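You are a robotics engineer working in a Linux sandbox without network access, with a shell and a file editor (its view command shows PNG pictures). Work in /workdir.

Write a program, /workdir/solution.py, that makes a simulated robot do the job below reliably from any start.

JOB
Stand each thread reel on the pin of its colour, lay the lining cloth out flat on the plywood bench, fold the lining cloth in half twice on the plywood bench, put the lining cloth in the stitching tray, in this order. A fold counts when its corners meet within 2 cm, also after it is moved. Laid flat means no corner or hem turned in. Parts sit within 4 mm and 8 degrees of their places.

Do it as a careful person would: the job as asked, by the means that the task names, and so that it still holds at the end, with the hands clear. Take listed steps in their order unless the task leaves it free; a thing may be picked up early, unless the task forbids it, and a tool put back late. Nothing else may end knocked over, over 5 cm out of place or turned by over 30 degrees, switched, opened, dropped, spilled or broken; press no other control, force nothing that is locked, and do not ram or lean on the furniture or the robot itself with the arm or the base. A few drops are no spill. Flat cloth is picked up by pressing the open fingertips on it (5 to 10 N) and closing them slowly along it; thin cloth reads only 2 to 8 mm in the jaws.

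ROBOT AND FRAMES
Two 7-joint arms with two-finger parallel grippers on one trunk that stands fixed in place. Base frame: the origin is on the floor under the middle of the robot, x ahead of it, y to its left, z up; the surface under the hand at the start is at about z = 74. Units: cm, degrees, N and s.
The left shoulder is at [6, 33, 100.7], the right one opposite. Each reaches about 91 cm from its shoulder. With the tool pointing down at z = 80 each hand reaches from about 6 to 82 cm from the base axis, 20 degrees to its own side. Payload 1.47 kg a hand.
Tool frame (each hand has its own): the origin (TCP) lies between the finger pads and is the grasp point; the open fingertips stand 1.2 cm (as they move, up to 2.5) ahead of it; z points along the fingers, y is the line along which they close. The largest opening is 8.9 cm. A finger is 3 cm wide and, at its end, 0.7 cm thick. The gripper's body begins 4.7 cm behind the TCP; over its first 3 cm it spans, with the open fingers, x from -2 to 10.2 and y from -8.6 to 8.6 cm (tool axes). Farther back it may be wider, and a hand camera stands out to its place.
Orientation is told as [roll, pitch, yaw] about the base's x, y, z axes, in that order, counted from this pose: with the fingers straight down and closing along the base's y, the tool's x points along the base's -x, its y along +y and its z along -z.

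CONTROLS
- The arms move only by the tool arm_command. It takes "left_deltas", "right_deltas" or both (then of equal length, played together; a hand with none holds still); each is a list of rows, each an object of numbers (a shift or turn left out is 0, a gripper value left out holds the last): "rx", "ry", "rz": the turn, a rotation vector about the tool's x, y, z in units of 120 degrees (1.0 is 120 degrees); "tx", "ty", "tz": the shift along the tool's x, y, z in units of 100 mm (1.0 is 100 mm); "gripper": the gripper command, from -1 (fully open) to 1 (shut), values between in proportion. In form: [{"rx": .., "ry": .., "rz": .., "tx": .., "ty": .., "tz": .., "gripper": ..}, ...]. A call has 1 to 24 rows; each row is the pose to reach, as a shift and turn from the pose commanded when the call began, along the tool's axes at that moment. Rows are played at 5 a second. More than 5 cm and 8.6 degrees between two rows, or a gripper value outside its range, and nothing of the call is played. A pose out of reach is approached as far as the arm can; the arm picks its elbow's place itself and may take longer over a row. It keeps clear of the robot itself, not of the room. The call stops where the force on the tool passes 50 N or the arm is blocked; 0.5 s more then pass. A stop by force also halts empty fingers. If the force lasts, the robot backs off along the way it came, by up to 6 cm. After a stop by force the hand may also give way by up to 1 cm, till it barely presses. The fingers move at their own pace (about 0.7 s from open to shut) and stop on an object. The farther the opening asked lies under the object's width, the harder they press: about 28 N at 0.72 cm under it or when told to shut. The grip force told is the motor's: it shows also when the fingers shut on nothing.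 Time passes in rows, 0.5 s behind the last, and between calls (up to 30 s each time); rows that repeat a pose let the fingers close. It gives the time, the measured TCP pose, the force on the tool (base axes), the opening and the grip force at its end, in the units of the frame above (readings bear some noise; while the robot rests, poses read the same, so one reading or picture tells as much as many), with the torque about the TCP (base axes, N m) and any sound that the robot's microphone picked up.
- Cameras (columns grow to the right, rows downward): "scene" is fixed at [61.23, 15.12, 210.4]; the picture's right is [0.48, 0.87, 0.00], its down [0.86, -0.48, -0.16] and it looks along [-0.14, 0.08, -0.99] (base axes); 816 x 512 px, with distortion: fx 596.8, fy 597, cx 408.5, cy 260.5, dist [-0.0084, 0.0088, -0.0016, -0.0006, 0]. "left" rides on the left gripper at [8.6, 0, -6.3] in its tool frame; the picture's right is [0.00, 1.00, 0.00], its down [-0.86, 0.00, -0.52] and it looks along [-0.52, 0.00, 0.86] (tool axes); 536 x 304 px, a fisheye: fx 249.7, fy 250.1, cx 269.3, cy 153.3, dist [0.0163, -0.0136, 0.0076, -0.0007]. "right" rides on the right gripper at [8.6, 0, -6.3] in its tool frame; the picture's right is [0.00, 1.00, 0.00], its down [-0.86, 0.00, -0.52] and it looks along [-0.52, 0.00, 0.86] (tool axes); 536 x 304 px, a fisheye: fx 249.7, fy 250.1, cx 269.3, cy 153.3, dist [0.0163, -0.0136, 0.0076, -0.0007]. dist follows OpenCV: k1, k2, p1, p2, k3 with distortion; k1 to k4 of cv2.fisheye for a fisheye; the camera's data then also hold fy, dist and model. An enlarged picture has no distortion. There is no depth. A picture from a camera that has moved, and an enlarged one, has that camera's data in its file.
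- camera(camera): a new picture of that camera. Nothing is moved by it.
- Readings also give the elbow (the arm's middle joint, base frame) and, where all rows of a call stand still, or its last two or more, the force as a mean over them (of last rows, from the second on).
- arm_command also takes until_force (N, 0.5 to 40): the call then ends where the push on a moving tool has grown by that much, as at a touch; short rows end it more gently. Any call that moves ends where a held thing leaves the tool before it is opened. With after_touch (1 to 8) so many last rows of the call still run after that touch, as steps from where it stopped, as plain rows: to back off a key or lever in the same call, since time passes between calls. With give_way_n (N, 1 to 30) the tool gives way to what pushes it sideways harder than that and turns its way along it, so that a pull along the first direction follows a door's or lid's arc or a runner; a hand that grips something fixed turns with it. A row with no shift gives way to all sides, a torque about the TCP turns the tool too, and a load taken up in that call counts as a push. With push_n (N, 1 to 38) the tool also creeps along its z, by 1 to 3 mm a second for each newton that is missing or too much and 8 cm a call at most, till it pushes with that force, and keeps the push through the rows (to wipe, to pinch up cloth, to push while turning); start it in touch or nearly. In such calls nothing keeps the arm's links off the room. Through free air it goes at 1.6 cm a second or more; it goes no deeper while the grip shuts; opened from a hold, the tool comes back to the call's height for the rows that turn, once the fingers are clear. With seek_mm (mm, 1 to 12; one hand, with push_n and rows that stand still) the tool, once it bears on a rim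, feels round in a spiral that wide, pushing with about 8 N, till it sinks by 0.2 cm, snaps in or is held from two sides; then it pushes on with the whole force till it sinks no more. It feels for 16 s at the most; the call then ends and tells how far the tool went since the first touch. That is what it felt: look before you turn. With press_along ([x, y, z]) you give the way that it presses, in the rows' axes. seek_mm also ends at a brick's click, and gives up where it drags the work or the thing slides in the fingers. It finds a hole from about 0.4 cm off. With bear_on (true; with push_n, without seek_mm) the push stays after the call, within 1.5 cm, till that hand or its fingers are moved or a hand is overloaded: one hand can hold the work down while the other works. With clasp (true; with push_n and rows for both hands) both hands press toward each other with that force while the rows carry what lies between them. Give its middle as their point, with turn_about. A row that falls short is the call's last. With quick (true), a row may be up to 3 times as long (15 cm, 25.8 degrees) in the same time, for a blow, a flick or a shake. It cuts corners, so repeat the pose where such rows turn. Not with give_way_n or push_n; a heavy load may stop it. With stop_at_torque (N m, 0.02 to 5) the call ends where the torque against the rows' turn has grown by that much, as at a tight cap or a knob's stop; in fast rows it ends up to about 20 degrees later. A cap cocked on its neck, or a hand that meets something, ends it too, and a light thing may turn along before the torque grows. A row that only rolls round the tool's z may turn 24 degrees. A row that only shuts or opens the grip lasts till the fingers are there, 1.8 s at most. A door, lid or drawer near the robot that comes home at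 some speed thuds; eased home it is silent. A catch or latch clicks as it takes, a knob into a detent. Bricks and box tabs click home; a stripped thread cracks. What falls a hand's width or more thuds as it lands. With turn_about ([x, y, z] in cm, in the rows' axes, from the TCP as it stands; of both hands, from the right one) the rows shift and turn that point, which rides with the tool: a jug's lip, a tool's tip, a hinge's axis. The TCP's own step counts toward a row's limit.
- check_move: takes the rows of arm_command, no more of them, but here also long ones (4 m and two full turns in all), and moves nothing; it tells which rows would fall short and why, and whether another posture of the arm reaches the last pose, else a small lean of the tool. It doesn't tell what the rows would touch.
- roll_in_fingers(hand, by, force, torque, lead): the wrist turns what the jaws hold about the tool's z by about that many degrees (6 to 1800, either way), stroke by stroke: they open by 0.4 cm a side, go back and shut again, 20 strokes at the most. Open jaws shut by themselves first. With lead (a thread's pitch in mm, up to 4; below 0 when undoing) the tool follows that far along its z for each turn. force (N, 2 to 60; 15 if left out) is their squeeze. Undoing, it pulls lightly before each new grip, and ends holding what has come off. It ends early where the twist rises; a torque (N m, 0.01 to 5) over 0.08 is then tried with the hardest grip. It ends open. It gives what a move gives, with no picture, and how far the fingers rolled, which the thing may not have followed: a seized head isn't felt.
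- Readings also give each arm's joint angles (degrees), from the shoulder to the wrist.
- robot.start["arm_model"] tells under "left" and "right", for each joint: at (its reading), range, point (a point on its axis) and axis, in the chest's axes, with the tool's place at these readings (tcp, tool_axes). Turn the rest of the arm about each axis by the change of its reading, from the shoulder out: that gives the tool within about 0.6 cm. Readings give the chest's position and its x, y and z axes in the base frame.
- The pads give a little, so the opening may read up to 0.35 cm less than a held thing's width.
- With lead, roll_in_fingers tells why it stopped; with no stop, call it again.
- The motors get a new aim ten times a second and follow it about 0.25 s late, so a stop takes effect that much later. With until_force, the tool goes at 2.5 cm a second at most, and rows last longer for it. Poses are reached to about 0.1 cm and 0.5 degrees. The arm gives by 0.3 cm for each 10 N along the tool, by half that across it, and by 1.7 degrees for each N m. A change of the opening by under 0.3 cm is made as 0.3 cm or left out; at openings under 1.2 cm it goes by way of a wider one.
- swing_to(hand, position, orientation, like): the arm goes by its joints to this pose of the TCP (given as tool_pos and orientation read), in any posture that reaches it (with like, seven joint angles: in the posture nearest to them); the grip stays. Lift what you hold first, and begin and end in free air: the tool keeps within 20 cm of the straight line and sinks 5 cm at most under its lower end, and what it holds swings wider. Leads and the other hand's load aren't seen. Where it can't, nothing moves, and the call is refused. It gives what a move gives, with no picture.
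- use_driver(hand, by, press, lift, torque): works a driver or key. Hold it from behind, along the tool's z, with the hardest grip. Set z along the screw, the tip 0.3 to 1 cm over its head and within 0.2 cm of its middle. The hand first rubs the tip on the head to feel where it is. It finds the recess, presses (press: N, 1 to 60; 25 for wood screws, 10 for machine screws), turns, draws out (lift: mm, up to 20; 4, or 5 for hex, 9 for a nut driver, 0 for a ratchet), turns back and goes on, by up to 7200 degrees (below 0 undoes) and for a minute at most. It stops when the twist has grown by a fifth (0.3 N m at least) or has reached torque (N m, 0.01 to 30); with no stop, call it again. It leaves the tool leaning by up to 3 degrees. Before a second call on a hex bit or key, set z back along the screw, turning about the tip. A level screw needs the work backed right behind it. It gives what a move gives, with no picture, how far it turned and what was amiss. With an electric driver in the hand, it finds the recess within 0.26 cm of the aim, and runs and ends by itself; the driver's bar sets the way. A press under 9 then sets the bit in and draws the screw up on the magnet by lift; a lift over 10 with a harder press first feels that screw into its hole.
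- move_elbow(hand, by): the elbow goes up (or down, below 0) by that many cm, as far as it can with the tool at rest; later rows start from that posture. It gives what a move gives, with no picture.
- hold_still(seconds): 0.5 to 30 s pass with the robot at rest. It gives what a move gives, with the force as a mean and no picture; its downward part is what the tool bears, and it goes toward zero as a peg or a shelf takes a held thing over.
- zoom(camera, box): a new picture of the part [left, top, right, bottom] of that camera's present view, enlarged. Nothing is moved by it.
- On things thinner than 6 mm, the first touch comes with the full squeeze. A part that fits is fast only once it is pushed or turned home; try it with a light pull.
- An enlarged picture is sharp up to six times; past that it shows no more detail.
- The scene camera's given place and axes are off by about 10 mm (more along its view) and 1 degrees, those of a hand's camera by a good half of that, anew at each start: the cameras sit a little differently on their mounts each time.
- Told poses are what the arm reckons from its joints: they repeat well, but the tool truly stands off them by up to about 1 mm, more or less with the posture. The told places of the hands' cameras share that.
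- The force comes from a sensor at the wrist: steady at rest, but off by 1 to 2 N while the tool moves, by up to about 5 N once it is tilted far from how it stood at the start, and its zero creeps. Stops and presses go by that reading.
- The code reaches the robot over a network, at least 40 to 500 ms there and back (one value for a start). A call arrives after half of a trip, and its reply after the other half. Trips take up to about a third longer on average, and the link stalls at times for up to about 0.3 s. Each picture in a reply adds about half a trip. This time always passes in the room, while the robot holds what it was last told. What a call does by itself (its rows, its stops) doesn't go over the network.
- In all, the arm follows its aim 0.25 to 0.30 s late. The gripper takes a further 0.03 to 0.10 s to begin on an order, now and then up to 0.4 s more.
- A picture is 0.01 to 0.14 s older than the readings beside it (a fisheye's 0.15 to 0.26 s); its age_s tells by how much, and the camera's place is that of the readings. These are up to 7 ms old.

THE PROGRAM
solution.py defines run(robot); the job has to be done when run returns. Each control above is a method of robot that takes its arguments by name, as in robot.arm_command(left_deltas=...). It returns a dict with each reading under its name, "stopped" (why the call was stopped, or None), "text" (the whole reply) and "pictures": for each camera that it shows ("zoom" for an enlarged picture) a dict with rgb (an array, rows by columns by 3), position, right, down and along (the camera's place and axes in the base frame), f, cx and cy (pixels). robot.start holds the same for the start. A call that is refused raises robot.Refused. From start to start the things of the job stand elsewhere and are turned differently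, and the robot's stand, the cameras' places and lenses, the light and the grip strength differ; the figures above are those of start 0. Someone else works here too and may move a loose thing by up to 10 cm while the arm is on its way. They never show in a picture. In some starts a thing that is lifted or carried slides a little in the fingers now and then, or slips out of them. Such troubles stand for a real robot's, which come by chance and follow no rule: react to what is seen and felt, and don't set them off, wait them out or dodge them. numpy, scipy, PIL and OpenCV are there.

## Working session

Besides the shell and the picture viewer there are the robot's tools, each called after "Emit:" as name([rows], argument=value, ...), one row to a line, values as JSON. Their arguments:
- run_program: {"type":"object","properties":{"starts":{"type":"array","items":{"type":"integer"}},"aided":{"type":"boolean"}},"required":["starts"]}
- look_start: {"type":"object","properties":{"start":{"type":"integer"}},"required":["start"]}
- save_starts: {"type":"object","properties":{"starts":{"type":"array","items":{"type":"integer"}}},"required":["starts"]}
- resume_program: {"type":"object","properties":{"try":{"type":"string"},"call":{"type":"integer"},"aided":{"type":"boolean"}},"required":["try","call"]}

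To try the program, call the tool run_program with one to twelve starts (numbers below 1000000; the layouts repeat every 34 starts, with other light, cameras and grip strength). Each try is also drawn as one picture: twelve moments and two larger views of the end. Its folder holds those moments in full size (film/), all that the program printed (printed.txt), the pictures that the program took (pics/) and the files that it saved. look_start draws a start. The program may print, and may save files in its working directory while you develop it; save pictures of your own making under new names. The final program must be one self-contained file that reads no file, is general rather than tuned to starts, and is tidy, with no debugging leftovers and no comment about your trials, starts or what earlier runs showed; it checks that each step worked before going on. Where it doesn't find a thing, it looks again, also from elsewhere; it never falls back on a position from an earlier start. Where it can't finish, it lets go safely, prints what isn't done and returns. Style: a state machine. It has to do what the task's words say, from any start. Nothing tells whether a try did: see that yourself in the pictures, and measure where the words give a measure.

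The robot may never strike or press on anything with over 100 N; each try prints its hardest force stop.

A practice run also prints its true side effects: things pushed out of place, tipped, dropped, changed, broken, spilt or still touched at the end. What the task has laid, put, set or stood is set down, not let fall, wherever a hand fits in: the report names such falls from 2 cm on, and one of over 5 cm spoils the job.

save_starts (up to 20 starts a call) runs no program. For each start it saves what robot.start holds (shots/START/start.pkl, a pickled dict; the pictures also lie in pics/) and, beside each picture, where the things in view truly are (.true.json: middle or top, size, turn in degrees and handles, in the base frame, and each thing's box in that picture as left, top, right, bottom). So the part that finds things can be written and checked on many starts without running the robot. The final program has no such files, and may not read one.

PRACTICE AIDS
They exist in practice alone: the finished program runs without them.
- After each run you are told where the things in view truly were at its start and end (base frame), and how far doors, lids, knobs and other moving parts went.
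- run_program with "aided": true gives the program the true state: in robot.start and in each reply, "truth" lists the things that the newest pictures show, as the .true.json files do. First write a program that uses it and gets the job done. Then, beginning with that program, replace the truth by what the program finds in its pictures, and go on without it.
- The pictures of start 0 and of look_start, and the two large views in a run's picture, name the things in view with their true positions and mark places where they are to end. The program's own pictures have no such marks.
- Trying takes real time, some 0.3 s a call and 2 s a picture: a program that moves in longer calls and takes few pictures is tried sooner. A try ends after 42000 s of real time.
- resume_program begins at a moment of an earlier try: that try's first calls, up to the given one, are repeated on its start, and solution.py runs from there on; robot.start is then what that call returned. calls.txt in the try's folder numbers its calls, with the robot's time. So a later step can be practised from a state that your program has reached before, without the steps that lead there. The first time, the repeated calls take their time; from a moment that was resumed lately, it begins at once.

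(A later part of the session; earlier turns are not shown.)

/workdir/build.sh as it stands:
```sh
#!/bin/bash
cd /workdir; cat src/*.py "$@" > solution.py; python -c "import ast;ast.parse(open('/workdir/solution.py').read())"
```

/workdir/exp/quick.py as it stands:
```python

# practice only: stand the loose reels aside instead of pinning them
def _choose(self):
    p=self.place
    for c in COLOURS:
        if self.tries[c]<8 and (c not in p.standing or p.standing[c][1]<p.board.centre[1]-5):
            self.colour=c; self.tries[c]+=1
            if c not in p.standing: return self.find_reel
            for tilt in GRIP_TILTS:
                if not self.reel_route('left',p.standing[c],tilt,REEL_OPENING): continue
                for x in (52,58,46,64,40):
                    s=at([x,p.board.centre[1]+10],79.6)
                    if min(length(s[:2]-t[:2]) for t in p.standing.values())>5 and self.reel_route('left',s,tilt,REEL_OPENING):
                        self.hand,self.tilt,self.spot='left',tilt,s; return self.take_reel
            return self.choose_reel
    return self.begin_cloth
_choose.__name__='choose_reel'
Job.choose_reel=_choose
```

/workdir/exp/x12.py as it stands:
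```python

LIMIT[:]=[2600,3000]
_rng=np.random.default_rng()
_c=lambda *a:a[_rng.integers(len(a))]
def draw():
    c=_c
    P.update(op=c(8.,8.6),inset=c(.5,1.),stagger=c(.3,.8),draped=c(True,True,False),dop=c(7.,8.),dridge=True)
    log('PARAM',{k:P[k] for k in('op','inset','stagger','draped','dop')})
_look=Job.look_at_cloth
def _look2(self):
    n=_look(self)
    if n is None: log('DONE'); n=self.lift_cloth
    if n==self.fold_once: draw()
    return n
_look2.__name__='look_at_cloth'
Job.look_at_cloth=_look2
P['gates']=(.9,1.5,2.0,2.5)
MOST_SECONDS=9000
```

```bash
cd /workdir; cat src/b_arm.py src/c_body.py
```

```text
# ---------------------------------------------------------------- arm model

# The stretched right arm, seen from its shoulder; the left one is its mirror image.
JOINT_POINTS = np.array([[0, 0, 0], [0, 0, 0], [0, 0, 29.3], [5.25, 0, 29.3],
                         [-2.5, 0, 63.55], [-2.5, 0, 63.55], [-10.1, 0, 73.25]])
TCP_POINT = np.array([-10.1, 0, 88.25])
JOINT_LOW = np.array([-168, -62, -80, 22, -168, -88, -168])
JOINT_HIGH = np.array([168, 112, 80, 172, 168, 170, 168])
# Balls that cover the links: link, middle, radius.
ARM_BALLS = np.array([
    [0, 0, 0, -14, 6.5], [0, 0, 0, -6, 6.5], [1, 0, 6, 0, 7], [1, 0, 5, 9, 6], [1, 0, 0, 17, 6], [2, 2, 1, 24, 6], [2, 5.25, 2, 29.3, 6],
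    [3, 5.25, -7, 29.3, 6], [3, 1, -7, 34, 5.5], [3, -2.5, -4, 38, 5.5], [3, -2.5, 0, 42, 5.5],
    [4, -2.5, 0, 48, 5], [4, -2.5, -3.5, 54, 4], [4, -2.5, -6, 59, 4], [4, -2.5, -5, 63.55, 5],
    [5, -2.5, 0, 63.55, 5], [5, -2.5, 5, 63.55, 5], [5, -10.1, 4, 63.55, 5], [5, -10.1, 0, 64.5, 5],
    [5, -10.1, 0, 70, 5]])
UPPER_ARM = 10  # so many of them reach to just past the elbow
# Balls that cover the gripper and its camera, in the tool's frame.
HAND_BALLS = np.array([
    [0, 0, -13, 4.2], [0, 2.6, -9.5, 3], [0, -2.6, -9.5, 3], [0, 0, -6.7, 2.2],
    [5.5, 0, -12, 1.8], [8.8, 0, -10, 1.8], [9.0, 1.0, -7.0, 2.2], [9.0, -1.0, -7.0, 2.2], [-4, 0, -13, 3.2]])
# The same for a finger: x, out from its pad, back from its tip, radius.
FINGER_BALLS = np.array([
    [1.05, 0.35, 0.5, 0.55], [-1.05, 0.35, 0.5, 0.55], [0, 0.35, 0.5, 0.55],
    [0.9, 0.6, 1.9, 0.75], [-0.9, 0.6, 1.9, 0.75], [0.7, 0.9, 3.4, 1.0], [-0.7, 0.9, 3.4, 1.0],
    [0, 1.3, 4.9, 1.5], [0.9, 2.6, 6.2, 1.6], [-0.9, 2.6, 6.2, 1.6]])


@dataclass(frozen=True)
class Pose:
    """A tool pose. heading: the bearing of the camera's side with the fingers down.
    lean: the way in which the fingers are then tipped, as long as the angle in degrees."""
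    pos: np.ndarray
    heading: float
    lean: tuple = (0.0, 0.0)

    @cached_property
    def axes(self):
        c, s = way(self.heading)
        upright = np.array([[c, s, 0.0], [s, -c, 0.0], [0.0, 0.0, -1.0]])
        return turning([self.lean[1], -self.lean[0], 0.0]) @ upright

    @staticmethod
    def tilted(pos, heading, tilt=0.0):
        return Pose(np.asarray(pos, float), heading, tuple(tilt * way(heading)))

    @staticmethod
    def from_axes(pos, axes):
        lean = unit(axes[:2, 2]) * math.degrees(math.acos(np.clip(-axes[2, 2], -1, 1)))
        return Pose(np.asarray(pos, float), bearing(axes[:, 0] @ turning([lean[1], -lean[0], 0.0])), tuple(lean))

    def to(self, pos):
        return replace(self, pos=np.asarray(pos, float))

    def shifted(self, by):
        by = np.asarray(by, float)
        return self.to(self.pos + (by if len(by) == 3 else at(by, 0.0)))

    def raised(self, by):
        return self.shifted(by * UP)

    def at_height(self, z):
        return self.to(at(self.pos, z))

    def touching(self, point, opening=0.0):
        """The same turn, with the fingertips over a point and their lowest corner at its height."""
        x, y, z = self.axes.T
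        return self.to(point + (1.5 * abs(x[2]) + (opening / 2 + 0.7) * abs(y[2])) * UP - tip_ahead(opening) * z)

    def turned(self, angle, about):
        """Turned about an upright line through a point."""
        turn = turning(angle * UP)
        return Pose(about + turn @ (self.pos - about), self.heading + angle, tuple(turn[:2, :2] @ self.lean))

    def leaning(self, by):
        return replace(self, lean=tuple(np.add(self.lean, by)))

    @property
    def tips(self):
        return self.pos + tip_ahead(0.0) * self.axes[:, 2]

    def is_near(self, other):
        return length(self.pos - other.pos) < 1.0 and np.abs(self.axes - other.axes).max() < 0.2

    def blend(self, other, t):
        lean = np.array(self.lean) * (1 - t) + np.array(other.lean) * t
        return Pose(self.pos * (1 - t) + other.pos * t,
                    self.heading * (1 - t) + other.heading * t, tuple(lean))


def tip_ahead(opening):
    """How far the fingertips stand ahead of the TCP; they swing on links of 5.5 cm."""
    return np.sqrt(5.5 ** 2 - (np.asarray(opening) / 2 - 0.9) ** 2) - 3.0


class Arm:
    """Kinematics of one arm, for many postures (rows of joint angles) at once."""

    def __init__(self, hand, chest):
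        self.side = SIDE[hand]
        self.shoulder = np.asarray(chest) + [6.0, 33.0 * self.side, 0.0]

    def outward(self, pos):
        return bearing(np.asarray(pos)[:2] - self.shoulder[:2])

    def unwound(self, pose, roll=0.0):
        """The same pose, with its heading within half a turn of where a roll of the wrist points."""
        near = self.outward(pose.pos) + self.side * roll
        return replace(pose, heading=near + wrap(pose.heading - near))

    def links(self, joints):
        """Each link's turn and the place of its joint."""
        count = len(joints)
        turn = np.broadcast_to(np.eye(3), (count, 3, 3))
        place = np.broadcast_to(self.shoulder, (count, 3))
        turns, places = [], []
        for k in range(7):
            place = place + turn @ (JOINT_POINTS[k] - JOINT_POINTS[max(k - 1, 0)])
            angle = np.radians(joints[:, k]) * (1.0 if k % 2 else -self.side)
            a, b, fixed = (2, 0, 1) if k % 2 else (0, 1, 2)
            step = np.zeros((count, 3, 3))
            step[:, fixed, fixed] = 1.0
            step[:, a, a] = step[:, b, b] = np.cos(angle)
            step[:, b, a] = np.sin(angle)
            step[:, a, b] = -step[:, b, a]
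            turn = turn @ step
            turns.append(turn)
            places.append(place)
        return np.stack(turns, 1), np.stack(places, 1)

    @staticmethod
    def tool(turns, places):
        return places[:, 6] + turns[:, 6] @ (TCP_POINT - JOINT_POINTS[6]), turns[:, 6] * [-1.0, -1.0, 1.0]

    def step_toward(self, joints, pos, axes, swivel=None):
        """One least-motion step toward tool poses. With swivel (degrees, outward positive)
        the elbow is steered too. Returns the new joints and the miss before the step, in cm."""
        turns, places = self.links(joints)
        tcp, tool_axes = self.tool(turns, places)
        spin = np.where((np.arange(7) % 2 == 1)[:, None], turns[..., 1], -self.side * turns[..., 2])
        jacobian = np.concatenate([np.cross(spin, tcp[:, None] - places) / 50.0, spin], 2)
        twist = 0.5 * np.cross(tool_axes, axes, axis=1).sum(2)
        error = np.concatenate([(pos - tcp) / 50.0, twist], 1)
        miss = 50.0 * length(error)
        if swivel is not None:
            tips = np.cross(spin, spin[:, 3:4])[..., 2:] * (np.arange(7) < 3)[:, None]
            wanted = -self.side * np.sin(np.radians(swivel))
            jacobian = np.concatenate([jacobian, 0.3 * tips], 2)
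            error = np.column_stack([error, 0.3 * (wanted - spin[:, 3, 2])])
        damping = 1e-4 + 0.05 * np.square(error).sum(1)
        normal = jacobian.transpose(0, 2, 1) @ jacobian + damping[:, None, None] * np.eye(error.shape[1])
        return joints + np.degrees(jacobian @ np.linalg.solve(normal, error[..., None]))[..., 0], miss

    def wrist(self, pos, axes):
        """For tool poses: the way out from the shoulder, the tool's tilt that way, and how far out
        and up the wrist is."""
        back = pos - 24.7 * axes[..., 2] - self.shoulder
        out = unit(back[:, :2])
        tilt = np.arctan2((axes[:, :2, 2] * out).sum(1), -axes[:, 2, 2])
        return out, tilt, length(back[:, :2]) - 7.6 * np.cos(tilt), back[:, 2] - 7.6 * np.sin(tilt)

    def reaching(self, point, heading, lean=(0.0, 0.0)):
        """The pose with the shut fingertips at a point; it leans outward or inward as far as the reach demands."""
        for more in sorted(range(-60, 91, 6), key=abs):
            pose = Pose(point, heading, lean).leaning(more * way(self.outward(point))).touching(point)
            radius, height = self.wrist(pose.pos[None], pose.axes[None])[2:]
            if radius[0] > 23.0 and np.hypot(radius, height)[0] < 62.0:
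                break
        return pose

    def solve(self, poses, swivel=0.0):
        """Elbow-up postures for poses, and which of them are reached within the joints' ranges."""
        pos = np.array([p.pos for p in poses])
        axes = np.array([p.axes for p in poses])
        out, tilt, radius, height = self.wrist(pos, axes)
        span = np.clip(np.hypot(radius, height), 12.0, 63.5)
        upper, fore = 29.77, 35.12
        shoulder = np.degrees(np.arctan2(radius, height)
                              - np.arccos((upper ** 2 + span ** 2 - fore ** 2) / (2 * upper * span))) - 10.2
        elbow = 202.9 - np.degrees(np.arccos((upper ** 2 + fore ** 2 - span ** 2) / (2 * upper * fore)))
        facing = np.degrees(np.arctan2(out[:, 1], out[:, 0]))
        roll = wrap(np.array([p.heading for p in poses]) - facing)
        zero = np.zeros(len(poses))
        joints = np.column_stack([-self.side * facing, shoulder, zero, elbow, zero,
                                  180 - np.degrees(tilt) - shoulder - elbow, self.side * roll])
        for _ in range(14):
            joints, miss = self.step_toward(joints, pos, axes, swivel)
        return joints, (miss < 0.1) & self.in_range(joints)

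    def follow(self, joints, paths):
        """The postures by which the arm follows paths (equally long lists of poses) from first
        postures, and which of the paths it can keep to."""
        postures, kept = [joints], np.ones(len(joints), bool)
        for poses in zip(*paths):
            pos, axes = np.array([p.pos for p in poses]), np.array([p.axes for p in poses])
            for _ in range(5):
                joints, miss = self.step_toward(joints, pos, axes)
            postures.append(joints)
            kept &= (miss < 0.2) & self.in_range(joints)
        return np.stack(postures, 1), kept

    @staticmethod
    def in_range(joints):
        """Within the joints' ranges, and away from where shoulder or wrist lose a freedom."""
        sines, cosines = np.sin(np.radians(joints)) ** 2, np.cos(np.radians(joints)) ** 2
        return (((joints > JOINT_LOW) & (joints < JOINT_HIGH)).all(-1)
                & (sines[..., 1] + cosines[..., 2] > 0.25) & (sines[..., 5] + cosines[..., 4] > 0.15))

    def balls(self, joints, opening):
        """Middles and radii of the balls that cover arm, hand and fingers, in that order."""
        turns, places = self.links(joints)
        link = ARM_BALLS[:, 0].astype(int)
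        offsets = ARM_BALLS[:, 1:4] * [1.0, -self.side, 1.0] - JOINT_POINTS[link]
        middles = places[:, link] + (turns[:, link] @ offsets[..., None])[..., 0]
        hand, radii = hand_balls(*self.tool(turns, places), opening)
        return np.concatenate([middles, hand], 1), np.concatenate([ARM_BALLS[:, 4], radii])


def hand_balls(pos, axes, opening):
    x, out, back, radius = FINGER_BALLS.T
    fingers = [np.column_stack([x, s * (opening / 2 + out), tip_ahead(opening) - back, radius]) for s in (1, -1)]
    balls = np.vstack([HAND_BALLS, *fingers])
    return pos[:, None] + balls[:, :3] @ axes.transpose(0, 2, 1), balls[:, 3]


# ---------------------------------------------------------------- motion

SWIVELS = (0.0, -25.0, 25.0)


class Setback(Exception):
    """A step has not gone as planned; the state machine looks again and decides anew."""


class NoWay(Setback):
    """An arm can't get where it should; it has touched nothing."""


def block(centre, half=(0.0, 0.0), top=300.0, bottom=0.0, yaw=0.0, rounding=0.0):
    """An upright obstacle: a box in the plan, grown by rounding."""
    return [centre[0], centre[1], *half, *way(yaw), rounding, bottom, top]


def gaps(points, blocks):
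    """The distance of each point from the nearest block; below zero inside."""
    nearest = np.full(points.shape[:-1], np.inf)
    for x, y, half_x, half_y, c, s, rounding, bottom, top in blocks:
        dx, dy = points[..., 0] - x, points[..., 1] - y
        a, b = np.abs(c * dx + s * dy) - half_x, np.abs(c * dy - s * dx) - half_y
        side = np.hypot(np.maximum(a, 0), np.maximum(b, 0)) + np.minimum(np.maximum(a, b), 0) - rounding
        over = np.maximum(points[..., 2] - top, bottom - points[..., 2])
        gap = np.hypot(np.maximum(side, 0), np.maximum(over, 0)) + np.minimum(np.maximum(side, over), 0)
        nearest = np.minimum(nearest, gap)
    return nearest


def apart(balls, other_balls):
    """The room to spare between the balls of the two arms, for each pair of postures."""
    (middles, radii), (others, other_radii) = balls, other_balls
    squares = (np.square(middles).sum(2)[:, :, None] + np.square(others).sum(2)[:, None]
               - 2 * middles @ others.transpose(0, 2, 1))
    return (np.sqrt(np.maximum(squares, 0)) - radii[:, None] - other_radii).min((1, 2)) - 2.0


def between(keys, counts):
    """The poses along key poses, so many to each leg."""
    return [a.blend(b, k / n) for a, b, n in zip(keys, keys[1:], counts) for k in range(1, n + 1)]


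def steps_needed(a, b, shift, turn):
    turned = abs(b.heading - a.heading) + length(np.subtract(b.lean, a.lean))
    return max(1, math.ceil(max(length(b.pos - a.pos) / shift, turned / turn)))


def leg_counts(options):
    """How many poses each leg needs to be checked at, whichever of the options is taken."""
    return np.max([[steps_needed(a, b, 4.0, 12.0) for a, b in zip(keys, keys[1:])]
                   for _, keys, *_ in options], 0).astype(int)


@dataclass
class Route:
    """Key poses for a hand, the postures along them, and the least room to spare in cm."""
    hand: str
    keys: list
    postures: np.ndarray
    room: float
    cost: float
    note: object = None

    @property
    def price(self):
        return self.cost + 40 * max(0.0, 1.0 - self.room)


def total_price(routes):
    return sum(route.price for route in routes)


class Body:
    """The two arms: their readings, and moves that keep clear of the blocks around them."""

    MARGINS = np.repeat([2.0, 0.7, 0.1], [len(ARM_BALLS), len(HAND_BALLS), 2 * len(FINGER_BALLS)])

    def __init__(self, robot):
        self.robot = robot
        self.readings = dict(robot.start)
        self.arm = {h: Arm(h, robot.start["chest position"]) for h in HANDS}

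    def call(self, control, **arguments):
        reply = getattr(self.robot, control)(**arguments)
        self.readings.update(reply)
        return reply

    @staticmethod
    def check(reply):
        if reply["stopped"]:
            raise Setback(reply["stopped"])

    def opening(self, hand):
        return self.readings[hand + "_width"]

    def force(self, hand):
        return np.array(self.readings[hand + "_ft_force"])

    def joints(self, hand):
        return np.array(self.readings[hand + "_joint angles"], float)

    def pose(self, hand):
        """The measured pose; its heading is unwound as the wrist joint is."""
        turn = Rotation.from_euler("xyz", self.readings[hand + "_orientation"], degrees=True)
        pose = Pose.from_axes(self.readings[hand + "_tool_pos"], turn.as_matrix() * [-1.0, 1.0, -1.0])
        return self.arm[hand].unwound(pose, self.joints(hand)[6])

    # Planning.

    def room(self, hand, postures, opening, blocks, other=None):
        """For each posture, the room to spare among blocks and beside the other arm's postures."""
        middles, radii = self.arm[hand].balls(postures.reshape(-1, 7), opening)
        spare = gaps(middles, blocks) - radii - self.MARGINS
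        solid = len(ARM_BALLS) + len(HAND_BALLS)
        above = middles[:, :solid, 2] - BENCH_Z - (radii + self.MARGINS)[:solid]
        hand_and_upper_arm = ((middles[:, len(ARM_BALLS):], radii[len(ARM_BALLS):]), (middles[:, :UPPER_ARM], radii[:UPPER_ARM]))
        room = np.min([spare.min(1), above.min(1), apart(*hand_and_upper_arm) + 1.0], 0)
        if other is not None:
            room = np.minimum(room, apart((middles, radii), self.arm[OTHER[hand]].balls(other.reshape(-1, 7), opening)))
        return room.reshape(postures.shape[:-1])

    def routes(self, hand, options, opening, blocks, other=None, counts=None, onward=False):
        """The routes for those options that a hand can follow, from any posture or onward from its
        present one. An option is a cost, a list of key poses and perhaps a note."""
        arm = self.arm[hand]
        if onward:
            swivels, first = np.zeros(len(options)), np.tile(self.joints(hand), (len(options), 1))
        else:
            swivels = np.repeat(SWIVELS, len(options))
            first, reached = arm.solve([option[1][0] for option in options] * len(SWIVELS), swivels)
            options = list(itertools.compress(options * len(SWIVELS), reached))
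            swivels, first = swivels[reached], first[reached]
        if not options:
            return []
        counts = leg_counts(options) if counts is None else counts
        postures, kept = arm.follow(first, [between(option[1], counts) for option in options])
        if not kept.any():
            return []
        rooms = self.room(hand, postures[kept], opening, blocks, other).min(1)
        return [Route(hand, options[k][1], postures[k], room, options[k][0] + abs(swivels[k]) / 10, *options[k][2:])
                for k, room in zip(np.flatnonzero(kept), rooms)]

    def clear_route(self, hand, options, opening, blocks, **how):
        """The cheapest route with room to spare, or None."""
        options = sorted(options, key=lambda option: option[0])
        for first in range(0, len(options), 40):
            routes = [r for r in self.routes(hand, options[first:first + 40], opening, blocks, **how) if r.room > 0]
            if routes:
                return min(routes, key=lambda route: route.price)
        return None

    def best_route(self, hand, options, opening, blocks):
        """The same beside the other arm as it stands; there has to be one."""
        route = self.clear_route(hand, options, opening, blocks, other=self.joints(OTHER[hand]))
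        if route is None:
            raise NoWay(f"no clear route for the {hand} hand")
        return route

    def routes_together(self, options, opening, blocks, **how):
        """The cheapest routes that hands can follow in step, given options for each; none if there are none."""
        counts = leg_counts(itertools.chain(*options.values()))
        choices = []
        for hand in sorted(options, reverse=True):
            choices.append([route for route in self.routes(hand, options[hand], opening, blocks, counts=counts, **how)
                            if route.room > 0])
            if not choices[-1]:
                return []
        balls = {id(route): self.arm[route.hand].balls(route.postures, opening) for route in itertools.chain(*choices)}
        for routes in sorted(itertools.product(*choices), key=total_price)[:400]:
            first = routes[0]
            if all(apart(balls[id(first)], balls[id(route)]).min() > 0 for route in routes[1:]):
                return list(routes)
        return []

    def swing_room(self, hand, starts, ends, blocks):
        """The room to spare along swings between postures."""
        shares = np.linspace(0.0, 1.0, 17)[:, None]
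        postures = starts[:, None] * (1 - shares) + ends[:, None] * shares
        return self.room(hand, postures, self.opening(hand), blocks, self.joints(OTHER[hand]))

    # Moving.

    def swing(self, hand, posture, splits=3):
        """Goes to a posture by the joints, in parts if the tool would stray far from a straight line."""
        arm = self.arm[hand]
        postures = np.linspace(self.joints(hand), posture, 9)
        pos, axes = arm.tool(*arm.links(postures))
        strays = length(pos - np.linspace(pos[0], pos[-1], 9)).max() > 19 or pos[:, 2].min() < pos[::8, 2].min() - 4
        if not (strays and splits):
            orientation = Rotation.from_matrix(axes[-1] * [-1.0, 1.0, -1.0]).as_euler("xyz", degrees=True)
            try:
                return self.check(self.call("swing_to", hand=hand, position=pos[-1].tolist(),
                                            orientation=orientation.tolist(), like=posture.tolist()))
            except self.robot.Refused as refusal:
                if not splits:
                    raise NoWay(str(refusal)) from refusal
        self.swing(hand, postures[4], splits - 1)
        return self.swing(hand, posture, splits - 1)

    def travel(self, route, blocks):
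        """Swings a hand to the beginning of a route, by way of another posture if need be."""
        hand, arm = route.hand, self.arm[route.hand]
        start, end = self.joints(hand)[None], route.postures[:1]
        direct = self.swing_room(hand, start, end, blocks)[0]
        needed = min(direct[0] - 0.5, direct[-1] - 0.5, 0.0)
        if direct.min() < needed:
            here, there = self.pose(hand), route.keys[0]
            poses = [here.blend(there, t).shifted([ahead, aside, up]) for aside in (0.0, -12.0)
                     for ahead in (0.0, 10.0, -12.0) for up in (4.0, 10.0, -5.0, 18.0) for t in (0.5, 0.0, 1.0)]
            stops, reached = arm.solve(poses * len(SWIVELS), np.repeat(SWIVELS, len(poses)))
            followed, kept = arm.follow(start.repeat(len(poses), 0), [between([here, pose], [8]) for pose in poses])
            stops, reached = np.vstack([stops, followed[:, -1]]), np.concatenate([reached, kept])
            room = np.minimum(self.swing_room(hand, start, stops, blocks), self.swing_room(hand, stops, end, blocks))
            room = np.where(reached, np.minimum(room.min(1), needed), -np.inf)
            if max(room.max(), direct.min()) < needed - 1.0:
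                raise NoWay(f"no clear way for the {hand} arm")
            if room.max() > direct.min():
                self.swing(hand, stops[room.argmax()])
        self.swing(hand, end[0])

    def raise_elbow(self, hand):
        """Brings an elbow that has drifted aside back up; the tool stays where it is."""
        if abs(self.joints(hand)[2]) > 25.0:
            with suppress(self.robot.Refused):
                self.call("move_elbow", hand=hand, by=12.0)

    def withdraw(self, hand, height, blocks):
        """Takes a hand up to a height, by the way that leaves most room."""
        here = self.pose(hand)
        ends = [here.at_height(max(height, here.pos[2])).shifted(by) for by in [(0.0, 0.0), *5.0 * spokes(8)]]
        starts = np.tile(self.joints(hand), (len(ends), 1))
        postures, kept = self.arm[hand].follow(starts, [between([here, end], [6]) for end in ends])
        room = self.room(hand, postures, self.opening(hand), blocks, self.joints(OTHER[hand]))
        self.attempt({hand: ends[np.argmax(np.minimum(room, 0.0).mean(1) + kept)]}, speed=12.0)

    def play(self, tracks, aims=None, **options):
        """Plays lists of (pose, opening), a list for each hand, and returns the last reply. Hands
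        that press on something go on from the aims that they were last given."""
        count = len(next(iter(tracks.values())))
        aims = aims or {h: self.pose(h) for h in tracks}
        for first in range(0, count, 24):
            rows = {h + "_deltas": self.rows(t[first - 1][0] if first else aims[h], t[first:first + 24])
                    for h, t in tracks.items()}
            reply = self.call("arm_command", **rows, **options)
            if reply["stopped"]:
                break
        return reply

    @staticmethod
    def rows(now, track):
        back = now.axes.T
        rows = []
        for pose, opening in track:
            shift = back @ (pose.pos - now.pos) / 10.0
            turn = Rotation.from_matrix(back @ pose.axes).as_rotvec(degrees=True) / 120.0
            row = dict(zip(("tx", "ty", "tz", "rx", "ry", "rz"), map(float, (*shift, *turn))))
            if opening is not None:
                row["gripper"] = float(np.clip(1.0 - 2.0 * opening / MAX_OPENING, -1.0, 1.0))
            rows.append(row)
        return rows

    def attempt(self, *legs, speed=22.0, **options):
        """Goes through legs and returns the last reply. A leg maps hands to poses and may hold
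        "speed" (cm/s), "open" (hands to openings) and "wait" (seconds at its end)."""
        hands = [h for h in HANDS if any(h in leg or h in leg.get("open", {}) for leg in legs)]
        last = {h: self.pose(h) for h in hands}
        tracks = {h: [] for h in hands}
        for leg in legs:
            goal = {h: leg.get(h, last[h]) for h in hands}
            count = max(steps_needed(last[h], goal[h], leg.get("speed", speed) / 5.0, 7.5) for h in hands)
            for h in hands:
                poses = between([last[h], goal[h]], [count]) + [goal[h]] * round(5 * leg.get("wait", 0))
                tracks[h] += [(pose, leg.get("open", {}).get(h)) for pose in poses]
            last = goal
        return self.play(tracks, **options)

    def move(self, *legs, **options):
        """The same for a move that must not be stopped."""
        self.check(self.attempt(*legs, **options))
```

```bash
cd /workdir; ./build.sh exp/dbg.py; cp solution.py /tmp/sol_mock.py; cd dev; (SOL=/tmp/sol_mock.py FOLD=0 timeout 500 python dry7.py 1 2 2>&1 | cut -c1-400) & (SOL=/tmp/sol_mock.py FOLD=0 timeout 500 python dry7.py 3 5 2>&1 | cut -c1-400); wait; cd ..;  ./build.sh exp/dbg.py exp/quick.py exp/x12.py
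```

```text
1 | 20 y14 free 3,1 | far2@-0 x64 dir0(2s) | near2@180 x21 dir-180(1s) | left2@90 x21 dir180(1s) | right2@-90 x21 dir180(1s)
2 | 25 y4 free 1,-1 | far2@8 x70 dir4(2s) | near2@-172 x27 dir-176(1s) | left2@98 x27 dir-176(1s) | right2@-82 x27 dir-176(1s)
3 | 20 y11 free 2,-1 | far2@10 x39 dir-172(5s) | near2@-172 x21 dir-180(1s) | left2@98 x21 dir-180(1s) | right2@-82 x21 dir180(1s)
5 | 20 y8 free 3,0 | far2@18 x65 dir4(2s) | near2@-164 x22 dir-176(1s) | left2@106 x22 dir-176(1s) | right2@-76 x22 dir-176(1s)
```

Emit:
run_program(starts=[1,2,3,4,6,7,8,9,10,11,12,13], aided=true)

```text
start 1: the program ran to its end; ended at 870 s after 368 calls; force stops 0; side effects: lining is still touched; picture: runs/056_start1/film.png
truly, at the start (base frame, cm): stitching tray middle [49.8, -31.4, 76.7], turned 142.0 degrees; thread reel middle [60.0, 44.4, 76.8], turned 102.0 degrees; thread reel middle [37.0, 21.7, 76.8], turned 14.0 degrees; thread reel middle [39.5, 40.7, 77.7], turned -90.0 degrees; thread reel middle [45.7, 40.7, 77.7], turned -90.0 degrees; thread reel middle [28.6, 26.9, 76.8], turned -53.0 degrees; lining cloth middle [42.3, 7.8, 76.5], its own corners [[47.6, 14.5, 75.9], [52.7, 5.0, 77.3], [40.4, -3.3, 74.1], [28.0, 16.1, 74.1]], 26% lying open; plywood bench top [59.5, 0.7, 74.0], turned -90.0 degrees; stitching tray top [51.9, -28.6, 74.5], turned 142.0 degrees; reel board middle [39.5, 40.7, 74.4], turned -90.0 degrees
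truly, at the end (base frame, cm): stitching tray middle [49.8, -31.4, 76.7], turned 142.0 degrees; thread reel middle [60.0, 44.4, 76.8], turned 102.0 degrees; thread reel middle [58.0, 51.0, 76.8], turned 97.0 degrees; thread reel middle [39.5, 40.7, 77.7], turned -90.0 degrees; thread reel middle [45.7, 40.7, 77.7], turned -90.0 degrees; thread reel middle [52.0, 51.0, 76.8], turned 58.0 degrees; lining cloth middle [53.6, 17.1, 120.6], its own corners [[54.3, 12.9, 109.1], [53.6, -2.6, 124.1], [53.5, 35.7, 123.1], [55.9, 34.0, 122.2]], 16% lying open; plywood bench top [59.5, 0.7, 74.0], turned -90.0 degrees; stitching tray top [51.9, -28.6, 74.5], turned 142.0 degrees
WATCHDOG

start 2: the program ran to its end; ended at 1066 s after 451 calls; force stops 0; side effects: lining is still touched; picture: runs/056_start2/film.png
truly, at the start (base frame, cm): stitching tray middle [63.2, -34.2, 76.7], turned -149.0 degrees; thread reel middle [64.3, 15.7, 76.8], turned 73.0 degrees; thread reel middle [58.1, 17.5, 76.8], turned -144.0 degrees; thread reel middle [45.5, 34.2, 77.7], turned -97.0 degrees; thread reel middle [51.6, 33.4, 77.7], turned -97.0 degrees; thread reel middle [53.7, 48.8, 76.8], turned -70.0 degrees; lining cloth middle [48.6, 7.0, 76.3], its own corners [[53.9, 9.9, 74.1], [57.2, -1.1, 75.0], [39.8, -0.8, 74.0], [42.4, 18.3, 74.1]], 25% lying open; plywood bench top [64.5, -4.3, 74.0], turned -90.0 degrees; stitching tray top [61.4, -31.2, 74.5], turned -149.0 degrees; reel board middle [45.5, 34.2, 74.4], turned -97.0 degrees
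truly, at the end (base frame, cm): stitching tray middle [63.2, -34.2, 76.7], turned -149.0 degrees; thread reel middle [45.9, 44.4, 76.8], turned 105.0 degrees; thread reel middle [58.0, 44.5, 76.8], turned 39.0 degrees; thread reel middle [45.5, 34.2, 77.7], turned -97.0 degrees; thread reel middle [51.6, 33.4, 77.7], turned -97.0 degrees; thread reel middle [53.7, 48.8, 76.8], turned -70.0 degrees; lining cloth middle [58.2, 8.4, 75.2], its own corners [[48.2, 28.5, 74.1], [47.3, -8.5, 74.9], [52.9, -12.4, 74.1], [47.6, 24.2, 74.1]], 46% lying open; plywood bench top [64.5, -4.3, 74.0], turned -90.0 degrees; stitching tray top [61.4, -31.2, 74.5], turned -149.0 degrees; reel board middle [45.5, 34.2, 74.4], turned -97.0 degrees
WATCHDOG

start 3: the program ran to its end; ended at 771 s after 435 calls; force stops 0; side effects: lining on the floor; picture: runs/056_start3/film.png
truly, at the start (base frame, cm): stitching tray middle [56.2, -29.0, 76.7], turned 22.0 degrees; thread reel middle [29.5, 23.7, 76.8], turned 135.0 degrees; thread reel middle [64.6, 22.4, 76.8], turned -96.0 degrees; thread reel middle [39.1, 39.3, 77.7], turned -90.0 degrees; thread reel middle [45.3, 39.3, 77.7], turned -90.0 degrees; thread reel middle [36.3, 47.6, 76.8], turned -124.0 degrees; lining cloth middle [44.7, 10.7, 76.1], its own corners [[48.8, 16.4, 74.1], [55.4, 6.2, 74.1], [41.4, 0.8, 74.4], [31.6, 22.2, 74.1]], 30% lying open; plywood bench top [59.5, 0.7, 74.0], turned -90.0 degrees; stitching tray top [57.5, -32.2, 74.5], turned 22.0 degrees; reel board middle [39.1, 39.3, 74.4], turned -90.0 degrees
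truly, at the end (base frame, cm): stitching tray middle [56.2, -29.0, 76.7], turned 22.0 degrees; thread reel middle [58.2, 49.0, 76.8], turned 39.0 degrees; thread reel middle [52.0, 49.1, 76.8], turned -66.0 degrees; thread reel middle [39.2, 39.5, 77.7], turned -90.0 degrees; thread reel middle [45.4, 39.4, 77.7], turned -91.0 degrees; thread reel middle [36.3, 47.6, 76.8], turned -124.0 degrees; lining cloth middle [14.2, 29.9, 1.7], its own corners [[23.1, 19.8, 0.1], [3.6, 45.2, 0.1], [30.5, 33.7, 0.1], [13.2, 26.9, 2.8]], 25% lying open; plywood bench top [59.5, 0.7, 74.0], turned -90.0 degrees; stitching tray top [57.5, -32.2, 74.5], turned 22.0 degrees; reel board middle [39.2, 39.5, 74.4], turned -91.0 degrees
Not done: the black reel is not on its pin.
Not done: the white reel is not on its pin.
Not done: the blue reel is not on its pin.
Not done: the pink reel is not on its pin.
Not done: the yellow reel is not on its pin.
Not done: the lining cloth is not laid out flat.
Not done: the lining cloth is not folded once.
Not done: the lining cloth is not folded twice.
Not done: the lining cloth is not in the stitching tray.

start 4: the program ran to its end; ended at 930 s after 399 calls; force stops 0; side effects: lining is still touched; picture: runs/056_start4/film.png
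truly, at the start (base frame, cm): stitching tray middle [66.6, -16.8, 76.7], turned -94.0 degrees; thread reel middle [37.7, 42.6, 77.7], turned 61.0 degrees; thread reel middle [55.8, 32.0, 76.8], turned -131.0 degrees; thread reel middle [46.5, 45.0, 77.7], turned -87.0 degrees; thread reel middle [52.6, 45.4, 77.7], turned -87.0 degrees; thread reel middle [42.5, 25.7, 76.8], turned -59.0 degrees; lining cloth middle [50.4, 11.6, 76.1], its own corners [[56.4, 17.8, 74.1], [61.0, 7.3, 74.1], [47.2, 0.1, 74.1], [38.3, 22.3, 74.1]], 28% lying open; plywood bench top [64.5, 5.7, 74.0], turned -90.0 degrees; stitching tray top [63.1, -16.5, 74.5], turned -94.0 degrees; reel board middle [46.5, 45.0, 74.4], turned -87.0 degrees
truly, at the end (base frame, cm): stitching tray middle [66.9, -16.7, 76.7], turned -95.0 degrees; thread reel middle [37.7, 42.7, 77.7], turned 61.0 degrees; thread reel middle [57.9, 55.0, 76.8], turned -115.0 degrees; thread reel middle [46.4, 45.1, 77.7], turned -87.0 degrees; thread reel middle [52.6, 45.5, 77.7], turned -87.0 degrees; thread reel middle [51.8, 55.0, 76.8], turned -112.0 degrees; lining cloth middle [22.4, 17.9, 104.0], its own corners [[22.8, 41.2, 101.6], [25.3, 37.9, 94.2], [23.6, -5.3, 94.2], [20.9, -0.7, 96.9]], 13% lying open; plywood bench top [64.5, 5.7, 74.0], turned -90.0 degrees; stitching tray top [63.5, -16.4, 74.5], turned -95.0 degrees
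WATCHDOG

start 6: the program ran to its end; ended at 948 s after 387 calls; force stops 0; side effects: lining is still touched; picture: runs/056_start6/film.png
truly, at the start (base frame, cm): stitching tray middle [41.4, -35.4, 76.7], turned -172.0 degrees; thread reel middle [61.2, 23.2, 76.8], turned -102.0 degrees; thread reel middle [52.4, 27.7, 76.8], turned -162.0 degrees; thread reel middle [37.9, 41.6, 77.7], turned -85.0 degrees; thread reel middle [44.1, 42.1, 77.7], turned -85.0 degrees; thread reel middle [45.0, 23.8, 76.8], turned 101.0 degrees; lining cloth middle [40.9, 5.5, 76.2], its own corners [[45.0, 9.3, 74.0], [49.2, -7.5, 74.1], [37.7, -7.0, 74.1], [30.3, 13.6, 74.1]], 30% lying open; plywood bench top [59.5, 0.7, 74.0], turned -90.0 degrees; stitching tray top [40.9, -32.0, 74.5], turned -172.0 degrees; reel board middle [37.9, 41.6, 74.4], turned -85.0 degrees
truly, at the end (base frame, cm): stitching tray middle [41.4, -35.4, 76.7], turned -172.0 degrees; thread reel middle [63.9, 51.0, 76.8], turned -76.0 degrees; thread reel middle [58.1, 51.1, 76.8], turned -137.0 degrees; thread reel middle [37.9, 41.6, 77.7], turned -85.0 degrees; thread reel middle [44.1, 42.1, 77.7], turned -85.0 degrees; thread reel middle [51.9, 51.0, 76.8], turned 135.0 degrees; lining cloth middle [49.2, 6.0, 74.6], its own corners [[65.9, 13.1, 74.0], [68.1, 14.4, 77.3], [28.6, 12.9, 74.2], [26.5, 2.0, 74.1]], 50% lying open; plywood bench top [59.5, 0.7, 74.0], turned -90.0 degrees; stitching tray top [40.9, -32.0, 74.5], turned -172.0 degrees; reel board middle [37.9, 41.6, 74.4], turned -85.0 degrees
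WATCHDOG

start 7: the program ran to its end; ended at 1004 s after 431 calls; force stops 0; side effects: none; picture: runs/056_start7/film.png
truly, at the start (base frame, cm): stitching tray middle [50.9, -32.0, 76.7], turned -96.0 degrees; thread reel middle [53.3, 10.6, 76.8], turned -10.0 degrees; thread reel middle [49.4, 16.3, 76.8], turned 171.0 degrees; thread reel middle [39.7, 31.9, 77.7], turned -94.0 degrees; thread reel middle [45.9, 31.5, 77.7], turned -94.0 degrees; thread reel middle [33.1, 11.2, 76.8], turned 82.0 degrees; lining cloth middle [45.4, -3.4, 76.1], its own corners [[51.3, 2.8, 74.1], [56.0, -7.7, 74.1], [42.2, -14.9, 74.1], [33.3, 7.3, 74.1]], 28% lying open; plywood bench top [59.5, -9.3, 74.0], turned -90.0 degrees; stitching tray top [47.4, -31.7, 74.5], turned -96.0 degrees; reel board middle [39.7, 31.9, 74.4], turned -94.0 degrees
truly, at the end (base frame, cm): stitching tray middle [50.9, -32.0, 76.7], turned -96.0 degrees; thread reel middle [63.9, 42.0, 76.8], turned 31.0 degrees; thread reel middle [58.1, 41.9, 76.8], turned -7.0 degrees; thread reel middle [39.7, 31.9, 77.7], turned -94.0 degrees; thread reel middle [45.9, 31.5, 77.7], turned -94.0 degrees; thread reel middle [52.2, 41.9, 76.8], turned -34.0 degrees; lining cloth middle [42.2, 5.6, 74.1], its own corners [[34.1, 27.3, 74.1], [33.8, 27.0, 74.1], [33.7, -16.1, 75.2], [34.1, -15.2, 75.1]], 51% lying open; plywood bench top [59.5, -9.3, 74.0], turned -90.0 degrees; stitching tray top [47.4, -31.7, 74.5], turned -96.0 degrees; reel board middle [39.7, 31.9, 74.4], turned -94.0 degrees
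WATCHDOG

start 8: the program ran to its end; ended at 1030 s after 417 calls; force stops 0; side effects: lining is still touched; picture: runs/056_start8/film.png
truly, at the start (base frame, cm): stitching tray middle [59.8, -32.6, 76.7], turned -125.0 degrees; thread reel middle [41.4, 47.6, 76.8], turned -71.0 degrees; thread reel middle [68.2, 15.0, 76.8], turned 15.0 degrees; thread reel middle [42.5, 35.6, 77.7], turned -91.0 degrees; thread reel middle [48.7, 35.5, 77.7], turned -91.0 degrees; thread reel middle [40.8, 23.7, 76.8], turned -116.0 degrees; lining cloth middle [51.1, 9.0, 76.2], its own corners [[56.4, 12.8, 74.1], [58.7, 4.1, 77.6], [45.3, -1.8, 74.1], [41.4, 20.6, 74.1]], 25% lying open; plywood bench top [64.5, -4.3, 74.0], turned -90.0 degrees; stitching tray top [56.9, -30.6, 74.5], turned -125.0 degrees; reel board middle [42.5, 35.6, 74.4], turned -91.0 degrees
truly, at the end (base frame, cm): stitching tray middle [59.8, -32.6, 76.7], turned -125.0 degrees; thread reel middle [41.4, 47.6, 76.8], turned -71.0 degrees; thread reel middle [63.9, 45.6, 76.8], turned 50.0 degrees; thread reel middle [42.5, 35.6, 77.7], turned -91.0 degrees; thread reel middle [48.7, 35.5, 77.7], turned -91.0 degrees; thread reel middle [57.9, 45.5, 76.8], turned -56.0 degrees; lining cloth middle [22.5, 10.8, 86.5], its own corners [[23.4, -7.9, 75.7], [24.1, 28.8, 77.0], [20.7, 29.9, 77.2], [23.5, -7.4, 75.8]], 8% lying open; plywood bench top [64.5, -4.3, 74.0], turned -90.0 degrees; stitching tray top [56.9, -30.6, 74.5], turned -125.0 degrees; reel board middle [42.5, 35.6, 74.4], turned -91.0 degrees
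WATCHDOG

start 9: the program ran to its end; ended at 902 s after 328 calls; force stops 0; side effects: lining is still touched; picture: runs/056_start9/film.png
truly, at the start (base frame, cm): stitching tray middle [55.5, -36.1, 76.7], turned 106.0 degrees; thread reel middle [40.3, 48.7, 76.8], turned 136.0 degrees; thread reel middle [60.4, 38.8, 76.8], turned 157.0 degrees; thread reel middle [43.8, 34.9, 77.7], turned -94.0 degrees; thread reel middle [50.0, 34.4, 77.7], turned -94.0 degrees; thread reel middle [37.8, 26.0, 76.8], turned 85.0 degrees; lining cloth middle [52.6, 5.1, 76.2], its own corners [[56.8, 11.5, 74.1], [63.7, 3.3, 74.8], [47.3, -6.2, 74.1], [41.2, 14.5, 74.1]], 27% lying open; plywood bench top [64.5, -4.3, 74.0], turned -90.0 degrees; stitching tray top [58.9, -35.1, 74.5], turned 106.0 degrees; reel board middle [43.8, 34.9, 74.4], turned -94.0 degrees
truly, at the end (base frame, cm): stitching tray middle [55.6, -36.1, 76.7], turned 106.0 degrees; thread reel middle [40.3, 48.7, 76.8], turned 136.0 degrees; thread reel middle [60.4, 38.8, 76.8], turned 157.0 degrees; thread reel middle [43.8, 34.9, 77.7], turned -94.0 degrees; thread reel middle [50.0, 34.4, 77.7], turned -94.0 degrees; thread reel middle [58.0, 45.6, 76.8], turned 111.0 degrees; lining cloth middle [60.4, 3.1, 75.7], its own corners [[52.1, 23.3, 74.1], [50.3, 18.8, 75.9], [63.4, -4.2, 74.0], [58.3, -1.0, 74.1]], 32% lying open; plywood bench top [64.5, -4.3, 74.0], turned -90.0 degrees; stitching tray top [58.9, -35.1, 74.5], turned 106.0 degrees; reel board middle [43.8, 34.9, 74.4], turned -94.0 degrees
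WATCHDOG

start 10: the program ran to its end; ended at 1003 s after 406 calls; force stops 0; side effects: lining is still touched; picture: runs/056_start10/film.png
truly, at the start (base frame, cm): stitching tray middle [53.4, -29.0, 76.7], turned -71.0 degrees; thread reel middle [32.6, 40.7, 77.7], turned -40.0 degrees; thread reel middle [65.8, 20.1, 76.8], turned 164.0 degrees; thread reel middle [40.7, 43.2, 77.7], turned -100.0 degrees; thread reel middle [46.8, 42.1, 77.7], turned -100.0 degrees; thread reel middle [50.6, 25.6, 76.8], turned -79.0 degrees; lining cloth middle [45.4, 6.7, 76.1], its own corners [[51.3, 12.8, 74.1], [56.0, 2.3, 74.1], [42.2, -4.9, 74.1], [33.3, 17.3, 74.1]], 28% lying open; plywood bench top [59.5, 0.7, 74.0], turned -90.0 degrees; stitching tray top [50.1, -30.1, 74.5], turned -71.0 degrees; reel board middle [40.7, 43.2, 74.4], turned -100.0 degrees
truly, at the end (base frame, cm): stitching tray middle [53.4, -29.0, 76.7], turned -71.0 degrees; thread reel middle [32.6, 40.7, 77.7], turned -40.0 degrees; thread reel middle [58.3, 53.1, 76.8], turned -160.0 degrees; thread reel middle [40.7, 43.2, 77.7], turned -100.0 degrees; thread reel middle [46.8, 42.1, 77.7], turned -100.0 degrees; thread reel middle [52.3, 53.1, 76.8], turned -45.0 degrees; lining cloth middle [49.6, 17.9, 75.1], its own corners [[29.8, 14.1, 75.3], [62.6, 13.3, 74.0], [62.1, 14.0, 75.7], [31.4, 14.8, 75.5]], 27% lying open; plywood bench top [59.5, 0.7, 74.0], turned -90.0 degrees; stitching tray top [50.1, -30.1, 74.5], turned -71.0 degrees; reel board middle [40.7, 43.2, 74.4], turned -100.0 degrees
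WATCHDOG

start 11: the program ran to its end; ended at 974 s after 379 calls; force stops 0; side effects: lining is still touched; picture: runs/056_start11/film.png
truly, at the start (base frame, cm): stitching tray middle [53.1, -27.9, 76.7], turned -147.0 degrees; thread reel middle [45.3, 28.4, 76.8], turned 161.0 degrees; thread reel middle [70.3, 36.6, 76.8], turned -82.0 degrees; thread reel middle [38.6, 42.3, 77.7], turned -91.0 degrees; thread reel middle [44.8, 42.2, 77.7], turned -91.0 degrees; thread reel middle [38.7, 26.2, 76.8], turned -64.0 degrees; lining cloth middle [47.5, 8.3, 76.1], its own corners [[52.2, 13.2, 74.1], [58.3, 3.0, 74.1], [42.3, -0.6, 74.1], [34.3, 18.5, 74.1]], 30% lying open; plywood bench top [59.5, 0.7, 74.0], turned -90.0 degrees; stitching tray top [51.2, -25.0, 74.5], turned -147.0 degrees; reel board middle [38.6, 42.3, 74.4], turned -91.0 degrees
truly, at the end (base frame, cm): stitching tray middle [53.1, -27.9, 76.7], turned -147.0 degrees; thread reel middle [48.2, 53.4, 76.8], turned 160.0 degrees; thread reel middle [58.2, 52.5, 76.8], turned -65.0 degrees; thread reel middle [38.6, 42.3, 77.7], turned -91.0 degrees; thread reel middle [44.8, 42.2, 77.7], turned -91.0 degrees; thread reel middle [51.9, 52.4, 76.8], turned 57.0 degrees; lining cloth middle [37.4, 7.9, 74.7], its own corners [[26.3, 0.8, 74.1], [27.4, 2.9, 74.7], [25.7, 0.2, 74.7], [24.1, 5.9, 74.1]], 25% lying open; plywood bench top [59.5, 0.7, 74.0], turned -90.0 degrees; stitching tray top [51.2, -25.0, 74.5], turned -147.0 degrees; reel board middle [38.6, 42.3, 74.4], turned -91.0 degrees
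WATCHDOG

start 12: the program ran to its end; ended at 969 s after 363 calls; force stops 0; side effects: lining is still touched; picture: runs/056_start12/film.png
truly, at the start (base frame, cm): stitching tray middle [72.5, -31.7, 76.7], turned 169.0 degrees; thread reel middle [52.7, 17.9, 76.8], turned 156.0 degrees; thread reel middle [46.8, 21.6, 76.8], turned 67.0 degrees; thread reel middle [42.5, 38.3, 77.7], turned -102.0 degrees; thread reel middle [48.5, 37.0, 77.7], turned -102.0 degrees; thread reel middle [36.3, 42.1, 77.7], turned -136.0 degrees; lining cloth middle [50.1, -1.8, 76.1], its own corners [[54.4, 3.2, 74.1], [59.9, -4.1, 77.0], [45.2, -12.0, 74.0], [39.7, 7.4, 74.1]], 28% lying open; plywood bench top [64.5, -4.2, 74.0], turned -90.0 degrees; stitching tray top [73.2, -28.3, 74.5], turned 169.0 degrees; reel board middle [42.5, 38.3, 74.4], turned -102.0 degrees
truly, at the end (base frame, cm): stitching tray middle [73.7, -31.9, 76.7], turned 166.0 degrees; thread reel middle [57.9, 48.0, 76.8], turned -35.0 degrees; thread reel middle [52.0, 48.0, 76.8], turned 140.0 degrees; thread reel middle [42.5, 38.3, 77.7], turned -102.0 degrees; thread reel middle [48.5, 37.0, 77.7], turned -102.0 degrees; thread reel middle [36.3, 42.1, 77.7], turned -136.0 degrees; lining cloth middle [61.0, 10.8, 74.2], its own corners [[49.6, -9.2, 74.5], [48.4, 27.2, 75.3], [54.2, 31.0, 74.1], [55.9, -6.2, 74.1]], 56% lying open; plywood bench top [64.5, -4.2, 74.0], turned -90.0 degrees; stitching tray top [74.6, -28.5, 74.5], turned 166.0 degrees; reel board middle [42.5, 38.3, 74.4], turned -102.0 degrees
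WATCHDOG

start 13: the program ran to its end; ended at 822 s after 366 calls; force stops 1, the hardest at 59 N; side effects: lining is still touched; picture: runs/056_start13/film.png
truly, at the start (base frame, cm): stitching tray middle [56.1, -23.8, 76.7], turned -84.0 degrees; thread reel middle [45.4, 55.4, 76.8], turned -98.0 degrees; thread reel middle [53.4, 29.1, 76.8], turned -127.0 degrees; thread reel middle [46.7, 44.2, 77.7], turned -91.0 degrees; thread reel middle [52.9, 44.1, 77.7], turned -91.0 degrees; thread reel middle [33.0, 28.0, 76.8], turned 43.0 degrees; lining cloth middle [50.4, 11.6, 76.1], its own corners [[56.4, 17.8, 74.1], [61.0, 7.3, 74.1], [47.2, 0.1, 74.1], [38.3, 22.3, 74.1]], 28% lying open; plywood bench top [64.5, 5.7, 74.0], turned -90.0 degrees; stitching tray top [52.7, -24.1, 74.5], turned -84.0 degrees; reel board middle [46.7, 44.2, 74.4], turned -91.0 degrees
truly, at the end (base frame, cm): stitching tray middle [56.1, -23.8, 76.7], turned -84.0 degrees; thread reel middle [45.4, 55.4, 76.8], turned -98.0 degrees; thread reel middle [58.1, 54.1, 76.8], turned -95.0 degrees; thread reel middle [46.7, 44.2, 77.7], turned -91.0 degrees; thread reel middle [52.9, 44.1, 77.7], turned -91.0 degrees; thread reel middle [52.0, 54.0, 76.8], turned 79.0 degrees; lining cloth middle [39.0, 3.8, 74.8], its own corners [[28.4, 13.2, 74.4], [29.4, 12.3, 74.1], [30.4, 12.4, 74.1], [30.4, 14.2, 74.9]], 25% lying open; plywood bench top [64.5, 5.7, 74.0], turned -90.0 degrees; stitching tray top [52.7, -24.1, 74.5], turned -84.0 degrees; reel board middle [46.7, 44.2, 74.4], turned -91.0 degrees
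WATCHDOG
```

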